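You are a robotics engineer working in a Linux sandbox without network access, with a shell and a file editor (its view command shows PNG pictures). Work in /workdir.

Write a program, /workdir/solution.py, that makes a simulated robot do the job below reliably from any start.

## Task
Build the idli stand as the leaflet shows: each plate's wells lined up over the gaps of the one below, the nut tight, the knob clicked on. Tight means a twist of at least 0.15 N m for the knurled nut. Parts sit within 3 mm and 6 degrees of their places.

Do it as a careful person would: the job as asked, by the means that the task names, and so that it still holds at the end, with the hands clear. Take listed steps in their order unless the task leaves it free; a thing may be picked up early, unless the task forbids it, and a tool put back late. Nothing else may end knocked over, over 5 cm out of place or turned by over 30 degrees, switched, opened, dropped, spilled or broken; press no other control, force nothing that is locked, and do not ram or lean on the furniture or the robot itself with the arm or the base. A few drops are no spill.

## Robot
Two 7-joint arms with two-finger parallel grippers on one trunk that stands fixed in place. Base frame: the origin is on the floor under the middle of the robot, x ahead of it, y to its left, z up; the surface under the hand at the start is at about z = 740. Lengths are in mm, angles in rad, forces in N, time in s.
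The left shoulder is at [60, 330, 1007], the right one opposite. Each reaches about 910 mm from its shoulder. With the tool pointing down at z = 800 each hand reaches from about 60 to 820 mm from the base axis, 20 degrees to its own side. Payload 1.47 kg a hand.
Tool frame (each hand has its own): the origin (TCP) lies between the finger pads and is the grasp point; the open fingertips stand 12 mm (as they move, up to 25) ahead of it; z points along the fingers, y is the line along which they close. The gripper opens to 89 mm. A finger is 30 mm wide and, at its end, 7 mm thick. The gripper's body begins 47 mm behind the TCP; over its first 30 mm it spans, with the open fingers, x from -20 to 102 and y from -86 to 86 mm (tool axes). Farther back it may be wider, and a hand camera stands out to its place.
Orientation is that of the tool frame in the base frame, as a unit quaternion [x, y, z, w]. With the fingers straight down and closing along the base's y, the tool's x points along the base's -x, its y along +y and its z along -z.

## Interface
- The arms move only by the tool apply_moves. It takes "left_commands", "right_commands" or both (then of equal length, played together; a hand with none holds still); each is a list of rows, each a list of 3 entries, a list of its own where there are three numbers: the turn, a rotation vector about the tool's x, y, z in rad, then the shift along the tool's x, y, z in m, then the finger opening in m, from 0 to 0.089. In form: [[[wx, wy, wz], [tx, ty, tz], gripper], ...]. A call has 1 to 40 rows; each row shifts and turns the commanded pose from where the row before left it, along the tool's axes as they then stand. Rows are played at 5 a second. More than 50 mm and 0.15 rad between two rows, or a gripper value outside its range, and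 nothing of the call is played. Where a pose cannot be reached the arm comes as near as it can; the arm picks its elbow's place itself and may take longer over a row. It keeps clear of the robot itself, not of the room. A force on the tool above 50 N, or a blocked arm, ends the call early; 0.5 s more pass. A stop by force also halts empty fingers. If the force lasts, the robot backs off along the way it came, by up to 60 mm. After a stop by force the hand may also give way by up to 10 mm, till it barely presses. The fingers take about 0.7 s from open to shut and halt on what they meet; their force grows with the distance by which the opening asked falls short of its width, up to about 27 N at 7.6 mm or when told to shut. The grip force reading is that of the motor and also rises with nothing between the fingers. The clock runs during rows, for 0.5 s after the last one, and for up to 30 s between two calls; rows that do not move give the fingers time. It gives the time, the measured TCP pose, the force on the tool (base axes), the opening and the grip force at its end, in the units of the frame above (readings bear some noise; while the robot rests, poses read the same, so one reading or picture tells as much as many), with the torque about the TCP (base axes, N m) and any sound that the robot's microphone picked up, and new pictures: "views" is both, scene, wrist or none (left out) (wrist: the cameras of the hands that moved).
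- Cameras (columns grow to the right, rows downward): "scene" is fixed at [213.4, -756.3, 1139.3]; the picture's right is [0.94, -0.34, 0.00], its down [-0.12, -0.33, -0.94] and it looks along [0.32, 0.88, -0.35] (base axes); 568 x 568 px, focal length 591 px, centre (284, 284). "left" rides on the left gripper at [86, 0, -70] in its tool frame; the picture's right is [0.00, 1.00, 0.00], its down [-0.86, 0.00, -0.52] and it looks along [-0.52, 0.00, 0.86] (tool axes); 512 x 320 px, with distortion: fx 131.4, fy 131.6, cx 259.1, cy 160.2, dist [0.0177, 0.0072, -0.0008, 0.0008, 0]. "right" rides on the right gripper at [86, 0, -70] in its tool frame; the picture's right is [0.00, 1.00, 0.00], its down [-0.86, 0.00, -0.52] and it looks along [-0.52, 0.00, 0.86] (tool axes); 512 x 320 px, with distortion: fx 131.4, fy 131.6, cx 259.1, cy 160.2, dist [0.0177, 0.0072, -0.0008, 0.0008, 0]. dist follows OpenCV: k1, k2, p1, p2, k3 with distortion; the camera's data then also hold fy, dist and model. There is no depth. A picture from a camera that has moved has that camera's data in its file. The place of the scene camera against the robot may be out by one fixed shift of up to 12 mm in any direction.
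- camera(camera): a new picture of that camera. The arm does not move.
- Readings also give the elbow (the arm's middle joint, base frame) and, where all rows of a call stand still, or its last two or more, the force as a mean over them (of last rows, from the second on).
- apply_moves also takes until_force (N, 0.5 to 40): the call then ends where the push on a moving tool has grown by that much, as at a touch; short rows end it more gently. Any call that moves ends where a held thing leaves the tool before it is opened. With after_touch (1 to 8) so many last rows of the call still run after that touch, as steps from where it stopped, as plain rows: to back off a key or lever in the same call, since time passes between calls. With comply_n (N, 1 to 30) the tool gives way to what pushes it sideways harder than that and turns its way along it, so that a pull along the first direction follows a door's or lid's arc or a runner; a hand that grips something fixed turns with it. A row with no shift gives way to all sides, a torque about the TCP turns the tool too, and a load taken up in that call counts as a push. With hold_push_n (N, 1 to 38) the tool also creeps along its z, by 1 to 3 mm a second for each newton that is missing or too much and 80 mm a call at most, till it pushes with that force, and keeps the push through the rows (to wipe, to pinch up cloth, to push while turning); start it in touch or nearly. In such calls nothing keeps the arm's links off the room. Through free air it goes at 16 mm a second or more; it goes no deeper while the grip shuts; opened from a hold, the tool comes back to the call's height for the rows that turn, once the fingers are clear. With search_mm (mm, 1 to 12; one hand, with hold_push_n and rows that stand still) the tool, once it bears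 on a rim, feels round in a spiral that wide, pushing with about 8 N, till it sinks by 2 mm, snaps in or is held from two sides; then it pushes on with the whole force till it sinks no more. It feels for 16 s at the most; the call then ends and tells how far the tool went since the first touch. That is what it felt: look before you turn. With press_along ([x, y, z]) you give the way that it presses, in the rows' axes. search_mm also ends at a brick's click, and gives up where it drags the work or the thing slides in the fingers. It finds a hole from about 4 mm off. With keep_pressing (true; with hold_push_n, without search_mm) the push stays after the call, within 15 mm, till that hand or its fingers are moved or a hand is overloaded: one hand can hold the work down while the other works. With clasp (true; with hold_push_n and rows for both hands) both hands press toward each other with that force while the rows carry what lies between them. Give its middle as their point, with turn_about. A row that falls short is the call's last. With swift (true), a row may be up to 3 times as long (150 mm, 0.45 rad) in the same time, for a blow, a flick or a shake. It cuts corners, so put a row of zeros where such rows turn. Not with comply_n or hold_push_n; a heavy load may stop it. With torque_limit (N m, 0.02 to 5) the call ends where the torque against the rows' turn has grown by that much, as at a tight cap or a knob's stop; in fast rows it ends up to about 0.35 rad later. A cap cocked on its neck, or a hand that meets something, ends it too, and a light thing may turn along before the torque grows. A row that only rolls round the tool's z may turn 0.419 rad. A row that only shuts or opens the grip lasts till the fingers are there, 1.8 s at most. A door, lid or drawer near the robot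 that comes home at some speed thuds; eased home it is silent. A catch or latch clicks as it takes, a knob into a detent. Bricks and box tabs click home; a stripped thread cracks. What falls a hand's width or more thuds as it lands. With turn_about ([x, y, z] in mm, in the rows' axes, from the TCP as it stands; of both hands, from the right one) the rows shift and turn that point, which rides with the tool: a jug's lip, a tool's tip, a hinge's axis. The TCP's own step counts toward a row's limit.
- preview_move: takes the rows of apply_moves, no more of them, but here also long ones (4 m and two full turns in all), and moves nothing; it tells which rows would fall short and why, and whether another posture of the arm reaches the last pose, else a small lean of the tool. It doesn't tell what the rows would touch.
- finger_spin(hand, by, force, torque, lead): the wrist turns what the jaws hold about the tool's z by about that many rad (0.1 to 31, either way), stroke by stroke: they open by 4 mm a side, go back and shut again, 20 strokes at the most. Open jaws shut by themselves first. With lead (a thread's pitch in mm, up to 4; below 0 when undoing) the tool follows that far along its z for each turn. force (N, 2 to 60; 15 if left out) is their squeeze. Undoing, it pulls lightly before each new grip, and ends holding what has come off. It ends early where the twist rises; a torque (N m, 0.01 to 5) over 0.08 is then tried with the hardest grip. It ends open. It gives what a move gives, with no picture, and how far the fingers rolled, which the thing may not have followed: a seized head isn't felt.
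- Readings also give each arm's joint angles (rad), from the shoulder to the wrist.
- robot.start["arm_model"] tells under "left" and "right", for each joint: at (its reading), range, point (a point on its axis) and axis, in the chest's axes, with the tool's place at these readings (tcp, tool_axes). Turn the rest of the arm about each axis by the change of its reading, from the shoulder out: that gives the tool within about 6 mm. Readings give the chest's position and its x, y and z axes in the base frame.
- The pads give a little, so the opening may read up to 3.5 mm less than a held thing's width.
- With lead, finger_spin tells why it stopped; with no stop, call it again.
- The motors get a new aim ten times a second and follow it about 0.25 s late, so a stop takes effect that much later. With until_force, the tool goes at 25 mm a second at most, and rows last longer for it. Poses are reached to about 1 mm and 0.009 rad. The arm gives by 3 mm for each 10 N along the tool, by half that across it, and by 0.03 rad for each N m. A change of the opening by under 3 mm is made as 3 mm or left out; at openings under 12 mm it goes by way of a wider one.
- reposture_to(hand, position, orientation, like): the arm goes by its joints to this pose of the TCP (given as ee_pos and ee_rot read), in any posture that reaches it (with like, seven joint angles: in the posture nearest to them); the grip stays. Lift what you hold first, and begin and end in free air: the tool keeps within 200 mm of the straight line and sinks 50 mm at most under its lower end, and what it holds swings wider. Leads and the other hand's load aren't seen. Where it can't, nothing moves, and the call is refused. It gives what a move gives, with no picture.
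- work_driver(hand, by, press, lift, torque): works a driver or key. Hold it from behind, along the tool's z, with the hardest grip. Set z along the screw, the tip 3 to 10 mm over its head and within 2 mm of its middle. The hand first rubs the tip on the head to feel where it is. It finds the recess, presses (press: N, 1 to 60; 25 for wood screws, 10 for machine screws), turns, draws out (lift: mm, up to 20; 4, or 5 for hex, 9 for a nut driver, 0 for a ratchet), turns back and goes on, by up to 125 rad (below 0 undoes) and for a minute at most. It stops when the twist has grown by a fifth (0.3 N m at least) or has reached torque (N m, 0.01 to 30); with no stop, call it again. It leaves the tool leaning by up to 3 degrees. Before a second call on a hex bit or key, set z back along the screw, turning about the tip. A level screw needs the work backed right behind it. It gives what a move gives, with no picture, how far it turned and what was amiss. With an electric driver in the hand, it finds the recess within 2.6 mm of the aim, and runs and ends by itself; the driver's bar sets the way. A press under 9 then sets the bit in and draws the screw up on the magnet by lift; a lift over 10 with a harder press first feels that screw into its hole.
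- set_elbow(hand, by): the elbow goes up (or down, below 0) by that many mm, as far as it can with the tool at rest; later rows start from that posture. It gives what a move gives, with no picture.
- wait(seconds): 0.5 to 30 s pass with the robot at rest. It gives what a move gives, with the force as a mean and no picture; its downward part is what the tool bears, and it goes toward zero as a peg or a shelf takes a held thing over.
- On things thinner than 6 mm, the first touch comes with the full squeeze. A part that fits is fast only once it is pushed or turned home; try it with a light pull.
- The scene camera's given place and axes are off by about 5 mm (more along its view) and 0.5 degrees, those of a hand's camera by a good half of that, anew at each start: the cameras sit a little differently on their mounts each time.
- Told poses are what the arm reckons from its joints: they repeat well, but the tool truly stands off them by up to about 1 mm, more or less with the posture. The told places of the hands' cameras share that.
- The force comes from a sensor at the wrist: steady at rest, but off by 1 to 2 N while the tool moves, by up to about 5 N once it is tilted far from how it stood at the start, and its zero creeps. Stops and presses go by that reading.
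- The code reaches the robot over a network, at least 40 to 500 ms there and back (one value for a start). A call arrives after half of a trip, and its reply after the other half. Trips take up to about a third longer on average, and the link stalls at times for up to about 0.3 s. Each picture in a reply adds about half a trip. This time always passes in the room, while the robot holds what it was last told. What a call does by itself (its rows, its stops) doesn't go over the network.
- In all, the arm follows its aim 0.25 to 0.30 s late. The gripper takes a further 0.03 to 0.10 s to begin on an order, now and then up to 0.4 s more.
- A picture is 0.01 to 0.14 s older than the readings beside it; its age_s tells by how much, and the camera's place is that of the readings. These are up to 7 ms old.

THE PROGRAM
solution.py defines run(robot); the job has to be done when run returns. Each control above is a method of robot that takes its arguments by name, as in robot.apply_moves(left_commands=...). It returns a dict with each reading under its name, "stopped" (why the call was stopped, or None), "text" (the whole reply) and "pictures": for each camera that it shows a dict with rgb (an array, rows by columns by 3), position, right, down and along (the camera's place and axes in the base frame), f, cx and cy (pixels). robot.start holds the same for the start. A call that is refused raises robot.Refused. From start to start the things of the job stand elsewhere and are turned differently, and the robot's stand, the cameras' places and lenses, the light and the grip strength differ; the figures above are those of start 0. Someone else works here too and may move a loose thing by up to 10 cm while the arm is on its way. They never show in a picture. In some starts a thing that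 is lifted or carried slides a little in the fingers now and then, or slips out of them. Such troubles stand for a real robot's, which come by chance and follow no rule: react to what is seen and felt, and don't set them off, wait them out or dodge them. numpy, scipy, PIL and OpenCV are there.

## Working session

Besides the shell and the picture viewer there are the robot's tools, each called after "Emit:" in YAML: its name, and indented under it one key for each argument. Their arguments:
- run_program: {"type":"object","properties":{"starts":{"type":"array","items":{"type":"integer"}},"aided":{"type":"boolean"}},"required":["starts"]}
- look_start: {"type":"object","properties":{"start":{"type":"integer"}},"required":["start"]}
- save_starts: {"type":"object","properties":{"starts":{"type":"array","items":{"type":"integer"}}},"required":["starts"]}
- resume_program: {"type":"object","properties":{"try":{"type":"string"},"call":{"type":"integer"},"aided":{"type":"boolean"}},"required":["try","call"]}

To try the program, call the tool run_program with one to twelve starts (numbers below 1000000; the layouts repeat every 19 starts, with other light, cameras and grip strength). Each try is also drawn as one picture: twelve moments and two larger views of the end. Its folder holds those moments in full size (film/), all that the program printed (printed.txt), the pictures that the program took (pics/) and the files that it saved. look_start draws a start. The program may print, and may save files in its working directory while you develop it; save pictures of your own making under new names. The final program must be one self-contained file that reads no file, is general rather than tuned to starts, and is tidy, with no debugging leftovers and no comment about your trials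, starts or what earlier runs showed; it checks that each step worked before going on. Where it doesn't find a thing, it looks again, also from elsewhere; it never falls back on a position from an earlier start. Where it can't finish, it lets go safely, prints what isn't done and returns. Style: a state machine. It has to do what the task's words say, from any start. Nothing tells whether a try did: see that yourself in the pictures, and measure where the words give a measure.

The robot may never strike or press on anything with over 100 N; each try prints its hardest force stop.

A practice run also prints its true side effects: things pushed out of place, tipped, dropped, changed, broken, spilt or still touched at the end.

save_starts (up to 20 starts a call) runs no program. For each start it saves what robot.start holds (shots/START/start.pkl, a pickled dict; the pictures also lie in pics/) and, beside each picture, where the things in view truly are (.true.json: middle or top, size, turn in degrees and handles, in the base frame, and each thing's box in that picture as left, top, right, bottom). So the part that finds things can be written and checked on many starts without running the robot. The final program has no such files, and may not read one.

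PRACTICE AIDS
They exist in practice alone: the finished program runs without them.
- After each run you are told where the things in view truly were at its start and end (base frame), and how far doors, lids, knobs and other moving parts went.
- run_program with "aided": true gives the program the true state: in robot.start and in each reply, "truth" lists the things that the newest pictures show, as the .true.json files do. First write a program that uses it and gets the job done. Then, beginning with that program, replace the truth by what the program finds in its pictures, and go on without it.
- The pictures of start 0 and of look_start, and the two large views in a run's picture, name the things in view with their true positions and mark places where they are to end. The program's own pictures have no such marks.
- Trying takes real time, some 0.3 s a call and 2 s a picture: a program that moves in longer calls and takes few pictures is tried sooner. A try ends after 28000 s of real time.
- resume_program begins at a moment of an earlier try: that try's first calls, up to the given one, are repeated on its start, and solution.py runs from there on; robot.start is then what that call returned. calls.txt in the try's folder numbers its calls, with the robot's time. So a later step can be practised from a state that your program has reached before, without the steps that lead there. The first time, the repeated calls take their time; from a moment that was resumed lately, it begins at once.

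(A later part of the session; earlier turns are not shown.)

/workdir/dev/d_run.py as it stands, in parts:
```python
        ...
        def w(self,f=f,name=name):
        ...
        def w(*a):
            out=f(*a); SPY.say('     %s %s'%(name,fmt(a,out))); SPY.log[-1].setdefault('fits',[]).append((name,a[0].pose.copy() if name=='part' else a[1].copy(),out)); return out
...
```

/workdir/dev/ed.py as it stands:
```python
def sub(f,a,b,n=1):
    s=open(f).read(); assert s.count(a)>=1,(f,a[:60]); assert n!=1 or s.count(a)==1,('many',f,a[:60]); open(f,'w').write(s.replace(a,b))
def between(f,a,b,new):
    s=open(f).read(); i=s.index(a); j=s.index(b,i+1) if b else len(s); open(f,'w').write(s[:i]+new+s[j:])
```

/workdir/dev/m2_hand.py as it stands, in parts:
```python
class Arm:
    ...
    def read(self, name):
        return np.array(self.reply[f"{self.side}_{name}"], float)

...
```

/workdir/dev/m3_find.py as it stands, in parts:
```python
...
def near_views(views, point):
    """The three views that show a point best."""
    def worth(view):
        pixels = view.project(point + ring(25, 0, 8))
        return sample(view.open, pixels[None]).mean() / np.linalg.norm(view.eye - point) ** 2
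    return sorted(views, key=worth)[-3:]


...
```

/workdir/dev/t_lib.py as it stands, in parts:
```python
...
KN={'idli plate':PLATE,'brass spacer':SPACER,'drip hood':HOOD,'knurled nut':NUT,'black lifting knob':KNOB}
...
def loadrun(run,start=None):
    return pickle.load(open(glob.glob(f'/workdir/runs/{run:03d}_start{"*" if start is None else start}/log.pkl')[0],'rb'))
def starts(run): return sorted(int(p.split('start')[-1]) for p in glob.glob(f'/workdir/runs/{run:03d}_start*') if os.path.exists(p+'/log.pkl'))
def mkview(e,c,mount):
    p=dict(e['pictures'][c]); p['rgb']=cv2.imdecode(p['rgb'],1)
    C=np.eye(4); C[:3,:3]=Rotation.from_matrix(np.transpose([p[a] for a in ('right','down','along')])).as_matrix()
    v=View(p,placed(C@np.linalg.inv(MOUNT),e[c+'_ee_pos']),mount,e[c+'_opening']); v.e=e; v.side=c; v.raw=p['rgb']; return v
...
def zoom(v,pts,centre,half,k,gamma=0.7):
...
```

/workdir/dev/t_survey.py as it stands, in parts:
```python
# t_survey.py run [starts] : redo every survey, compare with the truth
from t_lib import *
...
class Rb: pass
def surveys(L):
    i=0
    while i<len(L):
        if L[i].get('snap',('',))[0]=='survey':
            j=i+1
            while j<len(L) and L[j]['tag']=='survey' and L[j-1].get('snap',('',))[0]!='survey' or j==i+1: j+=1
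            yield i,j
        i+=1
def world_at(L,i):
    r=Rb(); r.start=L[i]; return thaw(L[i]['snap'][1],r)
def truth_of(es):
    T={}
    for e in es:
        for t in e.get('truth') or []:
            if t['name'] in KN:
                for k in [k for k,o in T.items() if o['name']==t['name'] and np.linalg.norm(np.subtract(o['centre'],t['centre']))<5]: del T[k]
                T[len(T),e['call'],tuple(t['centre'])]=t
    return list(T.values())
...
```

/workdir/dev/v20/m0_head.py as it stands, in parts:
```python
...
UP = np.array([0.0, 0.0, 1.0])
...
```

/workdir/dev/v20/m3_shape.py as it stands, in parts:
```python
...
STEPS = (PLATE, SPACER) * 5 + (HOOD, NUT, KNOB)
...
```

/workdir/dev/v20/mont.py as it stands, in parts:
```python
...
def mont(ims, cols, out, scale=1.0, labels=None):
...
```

Emit:
run_program:
  starts: [95,99,100,101,102,103,104,105,106,107,108,112]
  aided: true

```text
start 95: the program ran to its end; ended at 991 s after 454 calls; force stops 0; side effects: none; picture: runs/021_start95/film.png
truly, at the start (base frame, mm): idli stand foot middle [568.0, 110.0, 832.0], turned -73.0 degrees; idli plate middle [443.0, 461.0, 759.0], turned 100.0 degrees; brass spacer middle [636.0, 512.0, 755.0], turned 145.0 degrees; idli plate middle [443.0, 289.0, 759.0], turned 165.0 degrees; brass spacer middle [585.0, 250.0, 759.0], turned 90.0 degrees; idli plate middle [597.0, 375.0, 759.0], turned 130.0 degrees; brass spacer middle [645.0, 250.0, 759.0], turned 90.0 degrees; idli plate middle [443.0, -69.0, 759.0], turned -170.0 degrees; brass spacer middle [585.0, -30.0, 759.0], turned 90.0 degrees; idli plate middle [443.0, -241.0, 759.0], turned 115.0 degrees; brass spacer middle [565.0, -286.0, 755.0], turned -50.0 degrees;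 drip hood middle [597.0, -155.0, 759.0], turned 90.0 degrees; knurled nut middle [645.0, -30.0, 755.0], turned 90.0 degrees; black lifting knob middle [645.0, -280.0, 764.0], turned 90.0 degrees; hood board middle [520.0, -155.0, 749.0], turned -90.0 degrees; plate board middle [520.0, 375.0, 749.0], turned -90.0 degrees
truly, at the end (base frame, mm): idli stand foot middle [574.0, 111.0, 832.0], turned -72.0 degrees; idli plate middle [574.0, 112.0, 793.0], turned -20.0 degrees; brass spacer middle [636.0, 513.0, 755.0], turned 145.0 degrees; idli plate middle [573.0, 111.0, 767.0], turned 162.0 degrees; idli plate middle [654.0, 157.0, 768.0], turned 43.0 degrees; brass spacer middle [560.0, 153.0, 805.0], turned -45.0 degrees; idli plate middle [486.0, 95.0, 753.0], turned 169.0 degrees; brass spacer middle [515.0, 132.0, 780.0], turned 87.0 degrees; idli plate middle [527.0, 13.0, 773.0], turned 125.0 degrees; brass spacer middle [573.0, 112.0, 810.0], turned -44.0 degrees; drip hood middle [597.0, -155.0, 759.0], turned 90.0 degrees; knurled nut middle [645.0, -30.0, 755.0], turned 90.0 degrees; black lifting knob middle [645.0, -280.0, 764.0], turned 90.0 degrees; plate board middle [520.0, 377.0, 749.0], turned -90.0 degrees; folded orange t-shirt middle [535.0, -694.0, 771.0], turned -89.0 degrees; folded white t-shirt middle [545.0, -690.0, 750.0], turned -91.0 degrees
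Not done: plate (step 5), spacer (step 6

start 99: the program ran to its end; ended at 1237 s after 565 calls; force stops 0; side effects: none; picture: runs/021_start99/film.png
truly, at the start (base frame, mm): idli stand foot middle [571.0, 112.0, 832.0], turned -103.0 degrees; idli plate middle [493.0, 461.0, 759.0], turned 100.0 degrees; brass spacer middle [672.0, 535.0, 755.0], turned 15.0 degrees; idli plate middle [493.0, 289.0, 759.0], turned 165.0 degrees; brass spacer middle [635.0, 250.0, 759.0], turned 90.0 degrees; idli plate middle [647.0, 375.0, 759.0], turned 130.0 degrees; brass spacer middle [695.0, 250.0, 759.0], turned 90.0 degrees; idli plate middle [486.0, -71.0, 759.0], turned -171.0 degrees; brass spacer middle [628.0, -34.0, 759.0], turned 89.0 degrees; idli plate middle [482.0, -243.0, 759.0], turned 114.0 degrees; brass spacer middle [748.0, -197.0, 746.0], turned 180.0 degrees; drip hood middle [638.0, -160.0, 759.0], turned 89.0 degrees; knurled nut middle [805.0, -170.0, 746.0], turned -10.0 degrees; black lifting knob middle [675.0, -267.0, 764.0], turned 43.0 degrees; hood board middle [561.0, -158.0, 749.0], turned -91.0 degrees
truly, at the end (base frame, mm): idli stand foot middle [575.0, 113.0, 832.0], turned -103.0 degrees; idli plate middle [616.0, 201.0, 798.0], turned 14.0 degrees; idli plate middle [575.0, 114.0, 842.0], turned 149.0 degrees; brass spacer middle [578.0, 61.0, 843.0], turned -162.0 degrees; idli plate middle [575.0, 113.0, 816.0], turned 85.0 degrees; idli plate middle [576.0, 113.0, 767.0], turned -162.0 degrees; idli plate middle [575.0, 113.0, 791.0], turned 151.0 degrees; drip hood middle [638.0, -160.0, 759.0], turned 89.0 degrees; knurled nut middle [805.0, -170.0, 746.0], turned -10.0 degrees;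 black lifting knob middle [675.0, -267.0, 764.0], turned 43.0 degrees; plate board middle [573.0, 381.0, 749.0], turned -89.0 degrees; folded orange t-shirt middle [585.0, -694.0, 771.0], turned -89.0 degrees; folded white t-shirt middle [595.0, -690.0, 750.0], turned -91.0 degrees
Not done: spacer (step 8), plate (step 9

start 100: the program ran to its end; ended at 842 s after 324 calls; force stops 0; side effects: none; picture: runs/021_start100/film.png
truly, at the start (base frame, mm): idli stand foot middle [433.0, 101.0, 832.0], turned -86.0 degrees; idli plate middle [355.0, 547.0, 756.0], turned 40.0 degrees; brass spacer middle [501.0, 537.0, 755.0], turned 1.0 degrees; idli plate middle [343.0, 289.0, 759.0], turned 165.0 degrees; brass spacer middle [492.0, 334.0, 755.0], turned 105.0 degrees; idli plate middle [604.0, 441.0, 756.0], turned -88.0 degrees; brass spacer middle [477.0, 237.0, 758.0], turned 111.0 degrees; idli plate middle [343.0, -69.0, 759.0], turned -170.0 degrees; brass spacer middle [485.0, -30.0, 759.0], turned 90.0 degrees; idli plate middle [343.0, -241.0, 759.0], turned 115.0 degrees; brass spacer middle [596.0, -218.0, 746.0], turned 75.0 degrees; drip hood middle [497.0, -155.0, 759.0], turned 90.0 degrees; knurled nut middle [560.0, -27.0, 755.0], turned -143.0 degrees; black lifting knob middle [545.0, -280.0, 764.0], turned 90.0 degrees; hood board middle [420.0, -155.0, 749.0], turned -90.0 degrees; plate board middle [420.0, 375.0, 749.0], turned -90.0 degrees
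truly, at the end (base frame, mm): idli stand foot middle [433.0, 99.0, 832.0], turned -86.0 degrees; idli plate middle [433.0, 99.0, 816.0], turned 45.0 degrees; idli plate middle [432.0, 99.0, 767.0], turned 166.0 degrees; idli plate middle [406.0, 178.0, 800.0], turned -146.0 degrees; brass spacer middle [433.0, 99.0, 833.0], turned 115.0 degrees; idli plate middle [433.0, 99.0, 791.0], turned -135.0 degrees; idli plate middle [343.0, -241.0, 759.0], turned 115.0 degrees; brass spacer middle [596.0, -218.0, 746.0], turned 75.0 degrees; drip hood middle [497.0, -155.0, 759.0], turned 90.0 degrees; knurled nut middle [560.0, -27.0, 755.0], turned -142.0 degrees; black lifting knob middle [545.0, -280.0, 764.0], turned 90.0 degrees; plate board middle [420.0, 375.0, 749.0], turned -90.0 degrees; folded orange t-shirt middle [435.0, -695.0, 771.0], turned -89.0 degrees; folded white t-shirt middle [445.0, -691.0, 750.0], turned -91.0 degrees; red napkin middle [578.0, 676.0, 755.0], its own corners [[609.0, 710.0, 741.0], [659.0, 660.0, 741.0], [622.0, 598.0, 741.0], [486.0, 752.0, 741.0]], 32% lying open; hood board middle [420.0, -155.0, 749.0], turned -90.0 degrees
Not done: plate (step 7), spacer (step 8

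start 101: the program ran to its end; ended at 334 s after 154 calls; force stops 0; side effects: none; picture: runs/021_start101/film.png
truly, at the start (base frame, mm): idli stand foot middle [542.0, 146.0, 832.0], turned 87.0 degrees; idli plate middle [404.0, 566.0, 758.0], turned 9.0 degrees; brass spacer middle [573.0, 585.0, 755.0], turned 9.0 degrees; idli plate middle [443.0, 339.0, 759.0], turned 165.0 degrees; brass spacer middle [608.0, 293.0, 755.0], turned -41.0 degrees; idli plate middle [597.0, 425.0, 759.0], turned 130.0 degrees; brass spacer middle [645.0, 300.0, 759.0], turned 90.0 degrees; idli plate middle [437.0, -17.0, 759.0], turned -171.0 degrees; brass spacer middle [638.0, 31.0, 755.0], turned 44.0 degrees; idli plate middle [434.0, -189.0, 759.0], turned 114.0 degrees; brass spacer middle [575.0, -231.0, 759.0], turned 89.0 degrees; drip hood middle [589.0, -106.0, 759.0], turned 89.0 degrees; knurled nut middle [705.0, -141.0, 746.0], turned -15.0 degrees; black lifting knob middle [685.0, -236.0, 755.0], turned 102.0 degrees; plate board middle [520.0, 425.0, 749.0], turned -90.0 degrees; hood board middle [512.0, -104.0, 749.0], turned -91.0 degrees
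truly, at the end (base frame, mm): idli stand foot middle [544.0, 145.0, 832.0], turned 86.0 degrees; idli plate middle [404.0, 566.0, 758.0], turned 9.0 degrees; brass spacer middle [573.0, 585.0, 755.0], turned 9.0 degrees; idli plate middle [443.0, 339.0, 759.0], turned 165.0 degrees; brass spacer middle [608.0, 293.0, 755.0], turned -41.0 degrees; idli plate middle [597.0, 425.0, 759.0], turned 130.0 degrees; brass spacer middle [645.0, 300.0, 759.0], turned 90.0 degrees; idli plate middle [544.0, 145.0, 767.0], turned -151.0 degrees; brass spacer middle [564.0, 124.0, 775.0], turned 40.0 degrees; idli plate middle [434.0, -189.0, 759.0], turned 114.0 degrees; brass spacer middle [557.0, -244.0, 758.0], turned 133.0 degrees; drip hood middle [589.0, -106.0, 759.0], turned 89.0 degrees; knurled nut middle [705.0, -141.0, 746.0], turned -15.0 degrees; black lifting knob middle [685.0, -236.0, 755.0], turned 102.0 degrees; plate board middle [520.0, 425.0, 749.0], turned -90.0 degrees; folded orange t-shirt middle [535.0, -645.0, 771.0], turned -89.0 degrees
Not done: spacer (step 2), plate (step 3

start 102: the program ran to its end; ended at 1083 s after 453 calls; force stops 0; side effects: none; picture: runs/021_start102/film.png
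truly, at the start (base frame, mm): idli stand foot middle [524.0, 162.0, 832.0], turned -92.0 degrees; idli plate middle [443.0, 511.0, 759.0], turned 100.0 degrees; brass spacer middle [633.0, 577.0, 755.0], turned -11.0 degrees; idli plate middle [443.0, 339.0, 759.0], turned 165.0 degrees; brass spacer middle [585.0, 300.0, 759.0], turned 90.0 degrees; idli plate middle [597.0, 425.0, 759.0], turned 130.0 degrees; brass spacer middle [645.0, 300.0, 759.0], turned 90.0 degrees; idli plate middle [443.0, -19.0, 759.0], turned -170.0 degrees; brass spacer middle [585.0, 20.0, 759.0], turned 90.0 degrees; idli plate middle [443.0, -191.0, 759.0], turned 115.0 degrees; brass spacer middle [585.0, -230.0, 759.0], turned 90.0 degrees; drip hood middle [597.0, -105.0, 759.0], turned 90.0 degrees; knurled nut middle [645.0, 20.0, 755.0], turned 90.0 degrees; black lifting knob middle [692.0, -218.0, 755.0], turned 122.0 degrees; hood board middle [520.0, -105.0, 749.0], turned -90.0 degrees; plate board middle [520.0, 425.0, 749.0], turned -90.0 degrees
truly, at the end (base frame, mm): idli stand foot middle [522.0, 163.0, 832.0], turned -92.0 degrees; idli plate middle [522.0, 163.0, 863.0], turned 59.0 degrees; idli plate middle [522.0, 164.0, 815.0], turned 179.0 degrees; idli plate middle [522.0, 164.0, 839.0], turned 120.0 degrees; idli plate middle [522.0, 163.0, 767.0], turned 180.0 degrees; idli plate middle [522.0, 162.0, 791.0], turned 120.0 degrees; brass spacer middle [524.0, 91.0, 746.0], turned -17.0 degrees; drip hood middle [597.0, -105.0, 759.0], turned 90.0 degrees; knurled nut middle [645.0, 20.0, 755.0], turned 90.0 degrees; black lifting knob middle [692.0, -218.0, 755.0], turned 122.0 degrees; plate board middle [520.0, 425.0, 749.0], turned -90.0 degrees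; folded orange t-shirt middle [535.0, -644.0, 771.0], turned -89.0 degrees; folded white t-shirt middle [545.0, -640.0, 750.0], turned -91.0 degrees
Not done: spacer (step 10), hood (step 1

start 103: the program ran to its end; ended at 836 s after 369 calls; force stops 0; side effects: none; picture: runs/021_start103/film.png
truly, at the start (base frame, mm): idli stand foot middle [599.0, 114.0, 832.0], turned -94.0 degrees; idli plate middle [446.0, 481.0, 759.0], turned -104.0 degrees; brass spacer middle [667.0, 537.0, 755.0], turned -131.0 degrees; idli plate middle [493.0, 289.0, 759.0], turned 165.0 degrees; brass spacer middle [635.0, 250.0, 759.0], turned 90.0 degrees; idli plate middle [647.0, 375.0, 759.0], turned 130.0 degrees; brass spacer middle [695.0, 250.0, 759.0], turned 90.0 degrees; idli plate middle [493.0, -69.0, 759.0], turned -170.0 degrees; brass spacer middle [635.0, -30.0, 759.0], turned 90.0 degrees; idli plate middle [493.0, -241.0, 759.0], turned 115.0 degrees; brass spacer middle [651.0, -278.0, 758.0], turned 36.0 degrees; drip hood middle [647.0, -155.0, 759.0], turned 90.0 degrees; knurled nut middle [691.0, -18.0, 755.0], turned 121.0 degrees; black lifting knob middle [803.0, -283.0, 755.0], turned 176.0 degrees; hood board middle [570.0, -155.0, 749.0], turned -90.0 degrees; plate board middle [570.0, 375.0, 749.0], turned -90.0 degrees
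truly, at the end (base frame, mm): idli stand foot middle [602.0, 112.0, 832.0], turned -94.0 degrees; idli plate middle [601.0, 112.0, 816.0], turned 155.0 degrees; brass spacer middle [602.0, 112.0, 833.0], turned -160.0 degrees; idli plate middle [602.0, 113.0, 767.0], turned 163.0 degrees; idli plate middle [671.0, 189.0, 791.0], turned 71.0 degrees; brass spacer middle [643.0, 136.0, 818.0], turned 74.0 degrees; idli plate middle [602.0, 113.0, 791.0], turned -136.0 degrees; idli plate middle [590.0, -10.0, 774.0], turned -180.0 degrees; brass spacer middle [651.0, -278.0, 758.0], turned 36.0 degrees; drip hood middle [647.0, -155.0, 759.0], turned 90.0 degrees; knurled nut middle [691.0, -18.0, 755.0], turned 121.0 degrees; black lifting knob middle [803.0, -283.0, 755.0], turned 176.0 degrees; plate board middle [570.0, 376.0, 749.0], turned -90.0 degrees; folded orange t-shirt middle [585.0, -694.0, 771.0], turned -89.0 degrees; folded white t-shirt middle [595.0, -690.0, 750.0], turned -91.0 degrees
Not done: plate (step 7), spacer (step 8

start 104: the program ran to its end; ended at 1610 s after 658 calls; force stops 0; side effects: none; picture: runs/021_start104/film.png
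truly, at the start (base frame, mm): idli stand foot middle [440.0, 66.0, 832.0], turned -9.0 degrees; idli plate middle [393.0, 411.0, 759.0], turned 100.0 degrees; brass spacer middle [620.0, 496.0, 751.0], turned -15.0 degrees; idli plate middle [393.0, 239.0, 759.0], turned 165.0 degrees; brass spacer middle [548.0, 192.0, 758.0], turned -150.0 degrees; idli plate middle [547.0, 325.0, 759.0], turned 130.0 degrees; brass spacer middle [595.0, 200.0, 759.0], turned 90.0 degrees; idli plate middle [391.0, -114.0, 759.0], turned -172.0 degrees; brass spacer middle [534.0, -80.0, 759.0], turned 88.0 degrees; idli plate middle [386.0, -286.0, 759.0], turned 113.0 degrees; brass spacer middle [526.0, -330.0, 759.0], turned 88.0 degrees; drip hood middle [542.0, -205.0, 759.0], turned 88.0 degrees; knurled nut middle [743.0, -261.0, 746.0], turned -148.0 degrees; black lifting knob middle [600.0, -335.0, 764.0], turned 106.0 degrees; hood board middle [465.0, -203.0, 749.0], turned -92.0 degrees; plate board middle [470.0, 325.0, 749.0], turned -90.0 degrees
truly, at the end (base frame, mm): idli stand foot middle [438.0, 67.0, 832.0], turned -8.0 degrees; idli plate middle [438.0, 67.0, 792.0], turned 114.0 degrees; idli plate middle [438.0, 68.0, 767.0], turned 161.0 degrees; idli plate middle [438.0, 67.0, 840.0], turned 122.0 degrees; brass spacer middle [479.0, -5.0, 749.0], turned -133.0 degrees; idli plate middle [362.0, 27.0, 769.0], turned -154.0 degrees; idli plate middle [438.0, 67.0, 816.0], turned 60.0 degrees; drip hood middle [542.0, -205.0, 759.0], turned 88.0 degrees; knurled nut middle [743.0, -261.0, 746.0], turned -148.0 degrees; black lifting knob middle [600.0, -335.0, 764.0], turned 106.0 degrees; plate board middle [471.0, 326.0, 749.0], turned -90.0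 degrees; folded orange t-shirt middle [485.0, -744.0, 771.0], turned -89.0 degrees; folded white t-shirt middle [495.0, -740.0, 750.0], turned -91.0 degrees; red napkin middle [627.0, 627.0, 755.0], its own corners [[659.0, 660.0, 741.0], [709.0, 610.0, 741.0], [671.0, 552.0, 741.0], [536.0, 702.0, 741.0]], 32% lying open; hood board middle [465.0, -203.0, 749.0], turned -92.0 degrees
Not done: spacer (step 8), plate (step 9

start 105: the program ran to its end; ended at 783 s after 326 calls; force stops 0; side effects: none; picture: runs/021_start105/film.png
truly, at the start (base frame, mm): idli stand foot middle [661.0, 5.0, 832.0], turned -10.0 degrees; idli plate middle [500.0, 374.0, 759.0], turned 174.0 degrees; brass spacer middle [627.0, 408.0, 755.0], turned -118.0 degrees; idli plate middle [543.0, 189.0, 759.0], turned 165.0 degrees; brass spacer middle [685.0, 150.0, 759.0], turned 90.0 degrees; idli plate middle [697.0, 275.0, 759.0], turned 130.0 degrees; brass spacer middle [761.0, 146.0, 757.0], turned 94.0 degrees; idli plate middle [543.0, -169.0, 759.0], turned -170.0 degrees; brass spacer middle [685.0, -130.0, 759.0], turned 90.0 degrees; idli plate middle [543.0, -341.0, 759.0], turned 115.0 degrees; brass spacer middle [685.0, -380.0, 759.0], turned 90.0 degrees; drip hood middle [697.0, -255.0, 759.0], turned 90.0 degrees; knurled nut middle [849.0, -344.0, 746.0], turned -110.0 degrees; black lifting knob middle [737.0, -373.0, 764.0], turned 42.0 degrees; striped tea towel middle [166.0, 780.0, 987.0], its own corners [[307.0, 787.0, 862.0], [32.0, 793.0, 861.0], [32.0, 771.0, 870.0], [305.0, 775.0, 869.0]], 6% lying open; folded orange t-shirt middle [635.0, -794.0, 771.0], turned -89.0 degrees
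truly, at the end (base frame, mm): idli stand foot middle [661.0, 4.0, 832.0], turned -10.0 degrees; idli plate middle [500.0, 374.0, 759.0], turned 174.0 degrees; idli plate middle [661.0, 5.0, 767.0], turned 164.0 degrees; idli plate middle [586.0, 180.0, 759.0], turned -55.0 degrees; brass spacer middle [761.0, 146.0, 757.0], turned 94.0 degrees; idli plate middle [662.0, 4.0, 791.0], turned -136.0 degrees; idli plate middle [662.0, 4.0, 815.0], turned 164.0 degrees; brass spacer middle [661.0, 4.0, 831.0], turned 104.0 degrees; drip hood middle [697.0, -255.0, 759.0], turned 90.0 degrees; knurled nut middle [849.0, -344.0, 746.0], turned -110.0 degrees; black lifting knob middle [737.0, -373.0, 764.0], turned 42.0 degrees; striped tea towel middle [166.0, 780.0, 987.0], its own corners [[307.0, 787.0, 862.0], [32.0, 793.0, 861.0], [32.0, 771.0, 870.0], [305.0, 775.0, 869.0]], 6% lying open; plate board middle [620.0, 275.0, 749.0], turned -90.0 degrees; hood board middle [620.0, -255.0, 749.0], turned -90.0 degrees
Not done: plate (step 7), spacer (step 8

start 106: the program ran to its end; ended at 1068 s after 528 calls; force stops 0; side effects: none; picture: runs/021_start106/film.png
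truly, at the start (base frame, mm): idli stand foot middle [615.0, 106.0, 832.0], turned -99.0 degrees; idli plate middle [543.0, 461.0, 759.0], turned 100.0 degrees; brass spacer middle [730.0, 509.0, 755.0], turned 94.0 degrees; idli plate middle [543.0, 289.0, 759.0], turned 165.0 degrees; brass spacer middle [685.0, 250.0, 759.0], turned 90.0 degrees; idli plate middle [697.0, 375.0, 759.0], turned 130.0 degrees; brass spacer middle [745.0, 250.0, 759.0], turned 90.0 degrees; idli plate middle [537.0, -71.0, 759.0], turned -173.0 degrees; brass spacer middle [882.0, -191.0, 746.0], turned 142.0 degrees; idli plate middle [528.0, -243.0, 759.0], turned 112.0 degrees; brass spacer middle [795.0, -275.0, 746.0], turned 115.0 degrees; drip hood middle [687.0, -165.0, 759.0], turned 87.0 degrees; knurled nut middle [741.0, -43.0, 755.0], turned 87.0 degrees; black lifting knob middle [728.0, -293.0, 764.0], turned 87.0 degrees; folded orange t-shirt middle [635.0, -694.0, 771.0], turned -89.0 degrees; folded white t-shirt middle [645.0, -690.0, 750.0], turned -91.0 degrees
truly, at the end (base frame, mm): idli stand foot middle [616.0, 106.0, 832.0], turned -100.0 degrees; idli plate middle [616.0, 106.0, 840.0], turned 121.0 degrees; idli plate middle [616.0, 106.0, 791.0], turned 120.0 degrees; idli plate middle [616.0, 227.0, 784.0], turned 127.0 degrees; brass spacer middle [572.0, 171.0, 749.0], turned -14.0 degrees; idli plate middle [616.0, 106.0, 767.0], turned -180.0 degrees; idli plate middle [616.0, 105.0, 816.0], turned 61.0 degrees; drip hood middle [687.0, -165.0, 759.0], turned 87.0 degrees; knurled nut middle [741.0, -43.0, 755.0], turned 87.0 degrees; black lifting knob middle [728.0, -293.0, 764.0], turned 87.0 degrees; plate board middle [620.0, 375.0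, 749.0], turned -90.0 degrees; folded orange t-shirt middle [635.0, -694.0, 771.0], turned -89.0 degrees; folded white t-shirt middle [645.0, -690.0, 750.0], turned -91.0 degrees
Not done: spacer (step 8), plate (step 9

start 107: the program ran to its end; ended at 939 s after 441 calls; force stops 0; side effects: none; picture: runs/021_start107/film.png
truly, at the start (base frame, mm): idli stand foot middle [515.0, 114.0, 832.0], turned -75.0 degrees; idli plate middle [393.0, 461.0, 759.0], turned 100.0 degrees; brass spacer middle [577.0, 520.0, 755.0], turned 30.0 degrees; idli plate middle [346.0, 203.0, 756.0], turned 100.0 degrees; brass spacer middle [553.0, 233.0, 755.0], turned 161.0 degrees; idli plate middle [547.0, 375.0, 759.0], turned 130.0 degrees; brass spacer middle [595.0, 250.0, 759.0], turned 90.0 degrees; idli plate middle [393.0, -69.0, 759.0], turned -170.0 degrees; brass spacer middle [535.0, -30.0, 759.0], turned 90.0 degrees; idli plate middle [393.0, -241.0, 759.0], turned 115.0 degrees; brass spacer middle [535.0, -280.0, 759.0], turned 90.0 degrees; drip hood middle [547.0, -155.0, 759.0], turned 90.0 degrees; knurled nut middle [595.0, -30.0, 755.0], turned 90.0 degrees; black lifting knob middle [595.0, -280.0, 764.0], turned 90.0 degrees; hood board middle [470.0, -155.0, 749.0], turned -90.0 degrees; plate board middle [470.0, 375.0, 749.0], turned -90.0 degrees
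truly, at the end (base frame, mm): idli stand foot middle [515.0, 114.0, 832.0], turned -75.0 degrees; idli plate middle [591.0, 215.0, 785.0], turned 82.0 degrees; brass spacer middle [554.0, 190.0, 749.0], turned 136.0 degrees; idli plate middle [515.0, 113.0, 791.0], turned 106.0 degrees; idli plate middle [515.0, 113.0, 839.0], turned 102.0 degrees; idli plate middle [515.0, 113.0, 767.0], turned 166.0 degrees; idli plate middle [514.0, 113.0, 815.0], turned 166.0 degrees; brass spacer middle [515.0, 114.0, 856.0], turned 102.0 degrees; drip hood middle [547.0, -155.0, 759.0], turned 90.0 degrees; knurled nut middle [595.0, -30.0, 755.0], turned 90.0 degrees; black lifting knob middle [595.0, -280.0, 764.0], turned 90.0 degrees; plate board middle [470.0, 375.0, 749.0], turned -90.0 degrees; folded orange t-shirt middle [485.0, -695.0, 771.0], turned -89.0 degrees; folded white t-shirt middle [495.0, -691.0, 750.0], turned -91.0 degrees; red napkin middle [628.0, 676.0, 755.0], its own corners [[659.0, 710.0, 741.0], [709.0, 660.0, 741.0], [672.0, 598.0, 741.0], [536.0, 752.0, 741.0]], 32% lying open
Not done: plate (step 9), spacer (step 1

start 108: the program ran to its end; ended at 688 s after 304 calls; force stops 0; side effects: none; picture: runs/021_start108/film.png
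truly, at the start (base frame, mm): idli stand foot middle [661.0, 201.0, 832.0], turned -88.0 degrees; idli plate middle [543.0, 561.0, 759.0], turned 100.0 degrees; brass spacer middle [668.0, 634.0, 755.0], turned 157.0 degrees; idli plate middle [478.0, 226.0, 750.0], turned -77.0 degrees; brass spacer middle [688.0, 332.0, 755.0], turned -84.0 degrees; idli plate middle [697.0, 475.0, 759.0], turned 130.0 degrees; brass spacer middle [745.0, 335.0, 758.0], turned 173.0 degrees; idli plate middle [527.0, 29.0, 759.0], turned -170.0 degrees; brass spacer middle [668.0, 69.0, 759.0], turned 90.0 degrees; idli plate middle [528.0, -143.0, 759.0], turned 115.0 degrees; brass spacer middle [652.0, -184.0, 755.0], turned -10.0 degrees; drip hood middle [681.0, -56.0, 759.0], turned 90.0 degrees; knurled nut middle [728.0, 69.0, 755.0], turned 90.0 degrees; black lifting knob middle [789.0, -165.0, 755.0], turned -84.0 degrees; hood board middle [604.0, -57.0, 749.0], turned -90.0 degrees
truly, at the end (base frame, mm): idli stand foot middle [665.0, 198.0, 832.0], turned -89.0 degrees; idli plate middle [543.0, 561.0, 759.0], turned 100.0 degrees; brass spacer middle [625.0, 214.0, 799.0], turned 129.0 degrees; idli plate middle [577.0, -34.0, 764.0], turned 35.0 degrees; idli plate middle [665.0, 198.0, 791.0], turned 116.0 degrees; brass spacer middle [715.0, 342.0, 755.0], turned 149.0 degrees; idli plate middle [665.0, 198.0, 767.0], turned 176.0 degrees; idli plate middle [528.0, -144.0, 759.0], turned 116.0 degrees; brass spacer middle [652.0, -184.0, 755.0], turned -10.0 degrees; drip hood middle [681.0, -56.0, 759.0], turned 91.0 degrees; knurled nut middle [728.0, 69.0, 755.0], turned 90.0 degrees; black lifting knob middle [789.0, -165.0, 755.0], turned -84.0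 degrees; plate board middle [620.0, 475.0, 749.0], turned -90.0 degrees; folded orange t-shirt middle [635.0, -595.0, 771.0], turned -89.0 degrees; folded white t-shirt middle [645.0, -591.0, 750.0], turned -91.0 degrees
Not done: spacer (step 4), plate (step 5

start 112: the program ran to its end; ended at 887 s after 409 calls; force stops 0; side effects: none; picture: runs/021_start112/film.png
truly, at the start (base frame, mm): idli stand foot middle [433.0, 112.0, 832.0], turned -10.0 degrees; idli plate middle [343.0, 461.0, 759.0], turned 100.0 degrees; brass spacer middle [548.0, 556.0, 749.0], turned -168.0 degrees; idli plate middle [313.0, 289.0, 759.0], turned 0.0 degrees; brass spacer middle [485.0, 250.0, 759.0], turned 90.0 degrees; idli plate middle [517.0, 421.0, 759.0], turned 174.0 degrees; brass spacer middle [545.0, 250.0, 759.0], turned 90.0 degrees; idli plate middle [343.0, -69.0, 759.0], turned -170.0 degrees; brass spacer middle [485.0, -30.0, 759.0], turned 90.0 degrees; idli plate middle [343.0, -241.0, 759.0], turned 115.0 degrees; brass spacer middle [484.0, -263.0, 757.0], turned 153.0 degrees; drip hood middle [497.0, -155.0, 759.0], turned 90.0 degrees; knurled nut middle [717.0, -166.0, 746.0], turned 91.0 degrees; black lifting knob middle [545.0, -280.0, 764.0], turned 90.0 degrees; hood board middle [420.0, -155.0, 749.0], turned -90.0 degrees; idli stand leaflet middle [696.0, 111.0, 873.0], turned -92.0 degrees
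truly, at the end (base frame, mm): idli stand foot middle [432.0, 112.0, 832.0], turned -11.0 degrees; idli plate middle [432.0, 112.0, 839.0], turned 134.0 degrees; brass spacer middle [548.0, 556.0, 749.0], turned -168.0 degrees; idli plate middle [432.0, 111.0, 815.0], turned -46.0 degrees; idli plate middle [408.0, 298.0, 759.0], turned -160.0 degrees; idli plate middle [433.0, 111.0, 767.0], turned -166.0 degrees; idli plate middle [432.0, 112.0, 791.0], turned 13.0 degrees; brass spacer middle [432.0, 112.0, 855.0], turned 178.0 degrees; drip hood middle [497.0, -155.0, 759.0], turned 90.0 degrees; knurled nut middle [717.0, -166.0, 746.0], turned 91.0 degrees; black lifting knob middle [545.0, -280.0, 764.0], turned 90.0 degrees; plate board middle [420.0, 375.0, 749.0], turned -90.0 degrees; folded orange t-shirt middle [435.0, -695.0, 771.0], turned -89.0 degrees; folded white t-shirt middle [445.0, -690.0, 750.0], turned -91.0 degrees; red napkin middle [577.0, 677.0, 755.0], its own corners [[609.0, 710.0, 741.0], [659.0, 660.0, 741.0], [622.0, 599.0, 741.0], [486.0, 752.0, 741.0]], 32% lying open; hood board middle [420.0, -155.0, 749.0], turned -90.0 degrees
Not done: plate (step 9), spacer (step 1
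```

```bash
cd /workdir/dev; cat > t_drop.py <<'EOF'
# t_drop.py run : where dropped things came to lie
from t_survey import *
import re
def drops(run,st):
    L=loadrun(run,st); tr=open(f'/workdir/runs/{run:03d}_start{st}/trace.txt').read().split('\n'); out=[]; last=0
    for n,l in enumerate(tr):
        m=re.match(r'\[(\d+) t\d+ c(\d+)',l)
        if m: step,last=int(m[1]),int(m[2])
        if 'left the fingers' in l: out.append((step,last,tr[n-1][10:] if 'INJECT' in tr[n-1] else 'real '+l[3:30]))
    return L,out
if __name__=='__main__':
  run=int(sys.argv[1])
  for st in list(map(int,sys.argv[2:])) or starts(run):
    L,D=drops(run,st); S=list(surveys(L))
    for n,(step,c,what) in enumerate(D):
        nxt=[(i,j) for i,j in S if i>c and (n+1==len(D) or i<D[n+1][1])]
        if not nxt: print(st,step,c,what,'-> no survey'); continue
        i,j=nxt[0]; w=world_at(L,i).world; k=STEPS[step]
        if len(w.stack)>step: print(st,step,c,what,'-> regripped'); continue
        T=[t for t in truth_of(L[i+1:j]) if KN[t['name']] is k and np.linalg.norm(np.array(t['centre'][:2])-w.stand[:2,3])>4 and all(np.linalg.norm(p.middle-t['centre'])>12 for p in w.parts)]
        later=max(e['extra'].get('step',0) for e in L[j:]+L[-1:])>step
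        print(st,step,'c%d'%i,what,'->',[('r%.0f'%np.linalg.norm(np.array(t['centre'][:2])-w.stand[:2,3]),'z%.0f'%t['centre'][2],'tilt%d'%t['tilt']) for t in T],'seat',w.seat_z,'OK' if later else '')
EOF
python3 t_drop.py 21
```

```text
95 0 28 plate 121 of 158 -> no survey
95 1 117 spacer 78 of 97 -> no survey
95 2 206 plate 104 of 158 -> no survey
95 3 289 spacer 42 of 97 -> no survey
95 4 c435 plate 121 of 158 -> [] seat 814.0 
99 1 63 spacer 77 of 97 -> no survey
99 2 c98 plate 77 of 158 -> [('r77', 'z764', 'tilt18')] seat 790.0 OK
99 3 175 spacer 112 of 97 -> no survey
99 4 267 plate 209 of 199 -> no survey
99 5 c304 spacer 46 of 138 -> [('r80', 'z746', 'tilt0')] seat 825.0 OK
99 6 c389 plate 45 of 158 -> [('r84', 'z800', 'tilt46')] seat 838.0 OK
99 7 502 spacer 30 of 97 -> no survey
100 5 c185 spacer 14 of 138 -> [('r89', 'z749', 'tilt90')] seat 825.0 OK
100 6 c260 real carry: the plate has left t -> [('r209', 'z759', 'tilt0')] seat 838.0 
100 6 294 plate 94 of 158 -> no survey
101 1 69 spacer 17 of 97 -> no survey
101 1 c124 real grasp: the spacer has left  -> [('r28', 'z775', 'tilt1'), ('r389', 'z758', 'tilt90')] seat 777.0 
102 4 c189 real grasp: the plate has left t -> [('r197', 'z759', 'tilt0')] seat 814.0 OK
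102 9 c394 spacer 50 of 138 -> [('r70', 'z746', 'tilt180')] seat 873.0 
103 4 149 plate 121 of 158 -> no survey
103 5 223 spacer 76 of 138 -> no survey
103 6 331 plate 128 of 158 -> no survey
104 0 30 plate 157 of 158 -> no survey
104 1 c68 spacer 12 of 97 -> [('r108', 'z746', 'tilt180')] seat 777.0 OK
104 2 141 plate 139 of 158 -> no survey
104 3 219 spacer 46 of 97 -> no survey
104 4 351 plate 138 of 158 -> no survey
104 5 428 spacer 67 of 138 -> no survey
104 6 517 plate 79 of 158 -> no survey
105 6 c228 plate 66 of 158 -> [('r194', 'z759', 'tilt180')] seat 838.0 
106 3 211 spacer 77 of 97 -> no survey
106 4 290 plate 177 of 158 -> no survey
106 5 c326 spacer 43 of 138 -> [('r58', 'z817', 'tilt8')] seat 825.0 OK
106 6 c411 plate 31 of 158 -> [('r116', 'z788', 'tilt32')] seat 838.0 OK
107 0 c30 real carry: the plate has left t -> [('r137', 'z755', 'tilt9')] seat 766.0 OK
107 7 c305 spacer 53 of 138 -> [('r69', 'z839', 'tilt8')] seat 849.0 OK
107 8 374 plate 147 of 158 -> no survey
108 1 52 spacer 26 of 97 -> no survey
108 2 146 plate 95 of 158 -> no survey
108 3 232 spacer 35 of 97 -> no survey
112 7 278 spacer 139 of 138 -> no survey
112 8 c312 plate 72 of 158 -> [('r185', 'z759', 'tilt180')] seat 862.0 
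```

```bash
cd /workdir/dev; grep -v -e '^     ' /workdir/runs/021_start95/trace.txt | cut -c1-170 | head -50
```

```text
[0 t26 c16 cpu5] survey [567.4 108.3] p(443,-69) h(595,-156) p(441,288) p(442,-242) p(441,460) p(596,374) s(565,-287) s(585,-30) s(585,248) s(642,250) s(632,510) n(645,-3
[0 t26 c16 cpu3] choose plate right [442.8 -68.9 759.8] cost 0.87 
[0 t49 c23 cpu1] approach 
[0 t58 c28 cpu0] grasp open 19.6
!! INJECT plate 121 of 158
!! carry: the plate has left the fingers
[0 t70 c33 cpu0] recover 
!! regrip: the plate is not on the rod
[0 t82 c40 cpu0] recover 
[0 t135 c70 cpu5] survey [566.4 109.9] p(443,-242) h(596,-156) p(484,95) p(440,289) p(441,460) p(596,374) s(585,-30) s(642,250) s(635,510) s(585,248) s(562,-287) n(645,-3
[0 t135 c70 cpu3] choose plate right [440.4 288.5 760.3] cost 0.98 
[0 t159 c79 cpu1] approach 
[0 t169 c84 cpu0] grasp open 20.8
[0 t177 c87 cpu1] carry 
[0 t197 c97 cpu0] thread [567.6 111.1 916.2] 
[0 t212 c101 cpu0] seat [567.7 111.3 766.3] 
[1 t216 c103 cpu0] release 
[1 t216 c103 cpu4] choose spacer right [584.9 -30.  755.5] cost 0.56 
[1 t240 c112 cpu2] approach 
[1 t249 c117 cpu0] grasp open 18.9
!! INJECT spacer 78 of 97
!! carry: the spacer has left the fingers
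[1 t259 c122 cpu0] recover 
!! regrip: the spacer is not on the rod
[1 t280 c129 cpu0] recover 
[1 t324 c153 cpu7] survey [567.8 110.3] p(443,-241) h(596,-156) p(483,95) p(441,460) p(595,374) s(582,250) s(642,250) s(565,-287) s(635,510) n(645,-30) k(646,-279) k(863,
[1 t324 c153 cpu4] choose spacer left [582.4 250.1 755.5] cost 0.56 
[1 t352 c162 cpu2] approach 
[1 t361 c167 cpu0] grasp open 18.9
[1 t368 c170 cpu1] carry 
[1 t406 c190 cpu0] thread [569.9 109.3 916.3] 
[1 t420 c193 cpu0] seat [569.9 109.2 776.3] 
[2 t424 c195 cpu0] release 
[2 t424 c195 cpu2] choose plate left [595.  373.9 763. ] cost 0.90 
[2 t438 c201 cpu1] approach 
[2 t447 c206 cpu0] grasp open 19.6
!! INJECT plate 104 of 158
!! carry: the plate has left the fingers
[2 t459 c211 cpu0] recover 
!! regrip: the plate is not on the rod
[2 t479 c218 cpu0] recover 
[2 t513 c238 cpu6] survey [569.1 109.5] p(483,93) h(595,-156) p(443,-242) p(441,461) p(637,148) s(565,-287) s(645,248) s(635,510) k(646,-282) n(645,-30)
[2 t513 c238 cpu2] choose plate left [440.9 460.5 760.8] cost 1.22 
[2 t535 c245 cpu1] approach 
[2 t545 c251 cpu0] grasp open 20.8
[2 t556 c254 cpu1] carry 
[2 t577 c264 cpu0] thread [571.1 111.8 917.1] 
[2 t604 c274 cpu1] seat [571.5 110.2 790.5] 
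[3 t608 c276 cpu0] release 
[3 t608 c276 cpu3] choose spacer left [644.8 247.6 755.5] cost 0.58 
```

```bash
cd /workdir/dev; python3 - <<'EOF'
from ed import *
between('t_survey.py','def surveys(L):','def world_at','''def surveys(L):
    for i in range(len(L)-1):
        if L[i+1]['tag']=='survey' and 'snap' in L[i]:
            j=i+2
            while j<len(L) and L[j]['tag']=='survey' and 'snap' not in L[j-1]: j+=1
            yield i,j
''')
sub('t_drop.py',"nxt=[(i,j) for i,j in S if i>c and (n+1==len(D) or i<D[n+1][1])]","nxt=[(i,j) for i,j in S if i>c and (n+1==len(D) or i<=D[n+1][1])]")
EOF
python3 t_drop.py 21
```

```text
95 0 c40 plate 121 of 158 -> [('r84', 'z753', 'tilt5')] seat 766.0 OK
95 1 c129 spacer 78 of 97 -> [('r61', 'z779', 'tilt90')] seat 777.0 OK
95 2 c218 plate 104 of 158 -> [('r80', 'z766', 'tilt19')] seat 790.0 OK
95 3 c301 spacer 42 of 97 -> [('r46', 'z798', 'tilt174'), ('r61', 'z783', 'tilt94')] seat 801.0 OK
95 4 c385 plate 121 of 158 -> [('r93', 'z768', 'tilt16'), ('r108', 'z773', 'tilt161')] seat 814.0 
99 1 63 spacer 77 of 97 -> no survey
99 2 c98 plate 77 of 158 -> [('r77', 'z764', 'tilt18')] seat 790.0 OK
99 3 c187 spacer 112 of 97 -> [('r120', 'z758', 'tilt90')] seat 801.0 OK
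99 4 267 plate 209 of 199 -> no survey
99 5 c304 spacer 46 of 138 -> [('r80', 'z746', 'tilt0')] seat 825.0 OK
99 6 c389 plate 45 of 158 -> [('r84', 'z800', 'tilt46')] seat 838.0 OK
99 7 c514 spacer 30 of 97 -> [('r51', 'z843', 'tilt172')] seat 849.0 
100 5 c185 spacer 14 of 138 -> [('r89', 'z749', 'tilt90')] seat 825.0 OK
100 6 c260 real carry: the plate has left t -> [('r209', 'z759', 'tilt0')] seat 838.0 
100 6 c306 plate 94 of 158 -> [('r84', 'z800', 'tilt44')] seat 838.0 
101 1 c81 spacer 17 of 97 -> [('r29', 'z775', 'tilt1')] seat 777.0 
101 1 c124 real grasp: the spacer has left  -> [('r28', 'z775', 'tilt1'), ('r389', 'z758', 'tilt90')] seat 777.0 
102 4 c189 real grasp: the plate has left t -> [('r197', 'z759', 'tilt0')] seat 814.0 OK
102 9 c394 spacer 50 of 138 -> [('r70', 'z746', 'tilt180')] seat 873.0 
103 4 c161 plate 121 of 158 -> [('r115', 'z771', 'tilt163')] seat 814.0 OK
103 5 c235 spacer 76 of 138 -> [('r48', 'z819', 'tilt7')] seat 825.0 OK
103 6 c343 plate 128 of 158 -> [('r104', 'z791', 'tilt35')] seat 838.0 
104 0 30 plate 157 of 158 -> no survey
104 1 c68 spacer 12 of 97 -> [('r108', 'z746', 'tilt180')] seat 777.0 OK
104 2 c153 plate 139 of 158 -> [('r75', 'z767', 'tilt19')] seat 790.0 OK
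104 3 c231 spacer 46 of 97 -> [('r61', 'z793', 'tilt172'), ('r405', 'z759', 'tilt0')] seat 801.0 OK
104 4 c363 plate 138 of 158 -> [('r115', 'z768', 'tilt21')] seat 814.0 OK
104 5 c440 spacer 67 of 138 -> [('r37', 'z822', 'tilt7')] seat 825.0 OK
104 6 c529 plate 79 of 158 -> [('r118', 'z784', 'tilt29')] seat 838.0 OK
105 6 c228 plate 66 of 158 -> [('r194', 'z759', 'tilt180')] seat 838.0 
106 3 c223 spacer 77 of 97 -> [('r78', 'z749', 'tilt90')] seat 801.0 OK
106 4 290 plate 177 of 158 -> no survey
106 5 c326 spacer 43 of 138 -> [('r58', 'z817', 'tilt8')] seat 825.0 OK
106 6 c411 plate 31 of 158 -> [('r116', 'z788', 'tilt32')] seat 838.0 OK
107 0 c30 real carry: the plate has left t -> [('r137', 'z755', 'tilt9')] seat 766.0 OK
107 7 c305 spacer 53 of 138 -> [('r69', 'z839', 'tilt8')] seat 849.0 OK
107 8 c386 plate 147 of 158 -> [('r127', 'z785', 'tilt29')] seat 862.0 
108 1 c64 spacer 26 of 97 -> [('r30', 'z775', 'tilt1')] seat 777.0 OK
108 2 c158 plate 95 of 158 -> [('r247', 'z764', 'tilt7')] seat 790.0 OK
108 3 c244 spacer 35 of 97 -> [('r42', 'z799', 'tilt1'), ('r31', 'z775', 'tilt1')] seat 801.0 
112 7 278 spacer 139 of 138 -> no survey
112 8 c312 plate 72 of 158 -> [('r185', 'z759', 'tilt180')] seat 862.0 
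```

```bash
cd /workdir/dev; cat > t_near.py <<'EOF'
# t_near.py run start call ... : two survey views round the stand
from t_survey import *
a=list(map(int,sys.argv[1:])); ims=[];lab=[]
for run,st,c in zip(a[::3],a[1::3],a[2::3]):
    L=loadrun(run,st); M=L[0]['mounts']; i,j=[s for s in surveys(L) if s[0]>=c][0]; w=world_at(L,i).world
    V=[mkview(e,s,M[s]) for e in L[i+1:j] for s in e.get('pictures',{}) if s!='scene']; p=w.stand[:3,3]+790*UP
    for v in near_views(V,p)[-2:]: ims.append(zoom(v,[],p,75,2)); lab.append('%d %d'%(st,i))
mont(ims,4,'/tmp/m.png',labels=lab,scale=float(os.environ.get('S',0.9)))
EOF
python3 t_near.py 21 99 389 21 103 161 21 105 228 20 78 364 21 106 326 21 102 394
```

```text
(no output)
```

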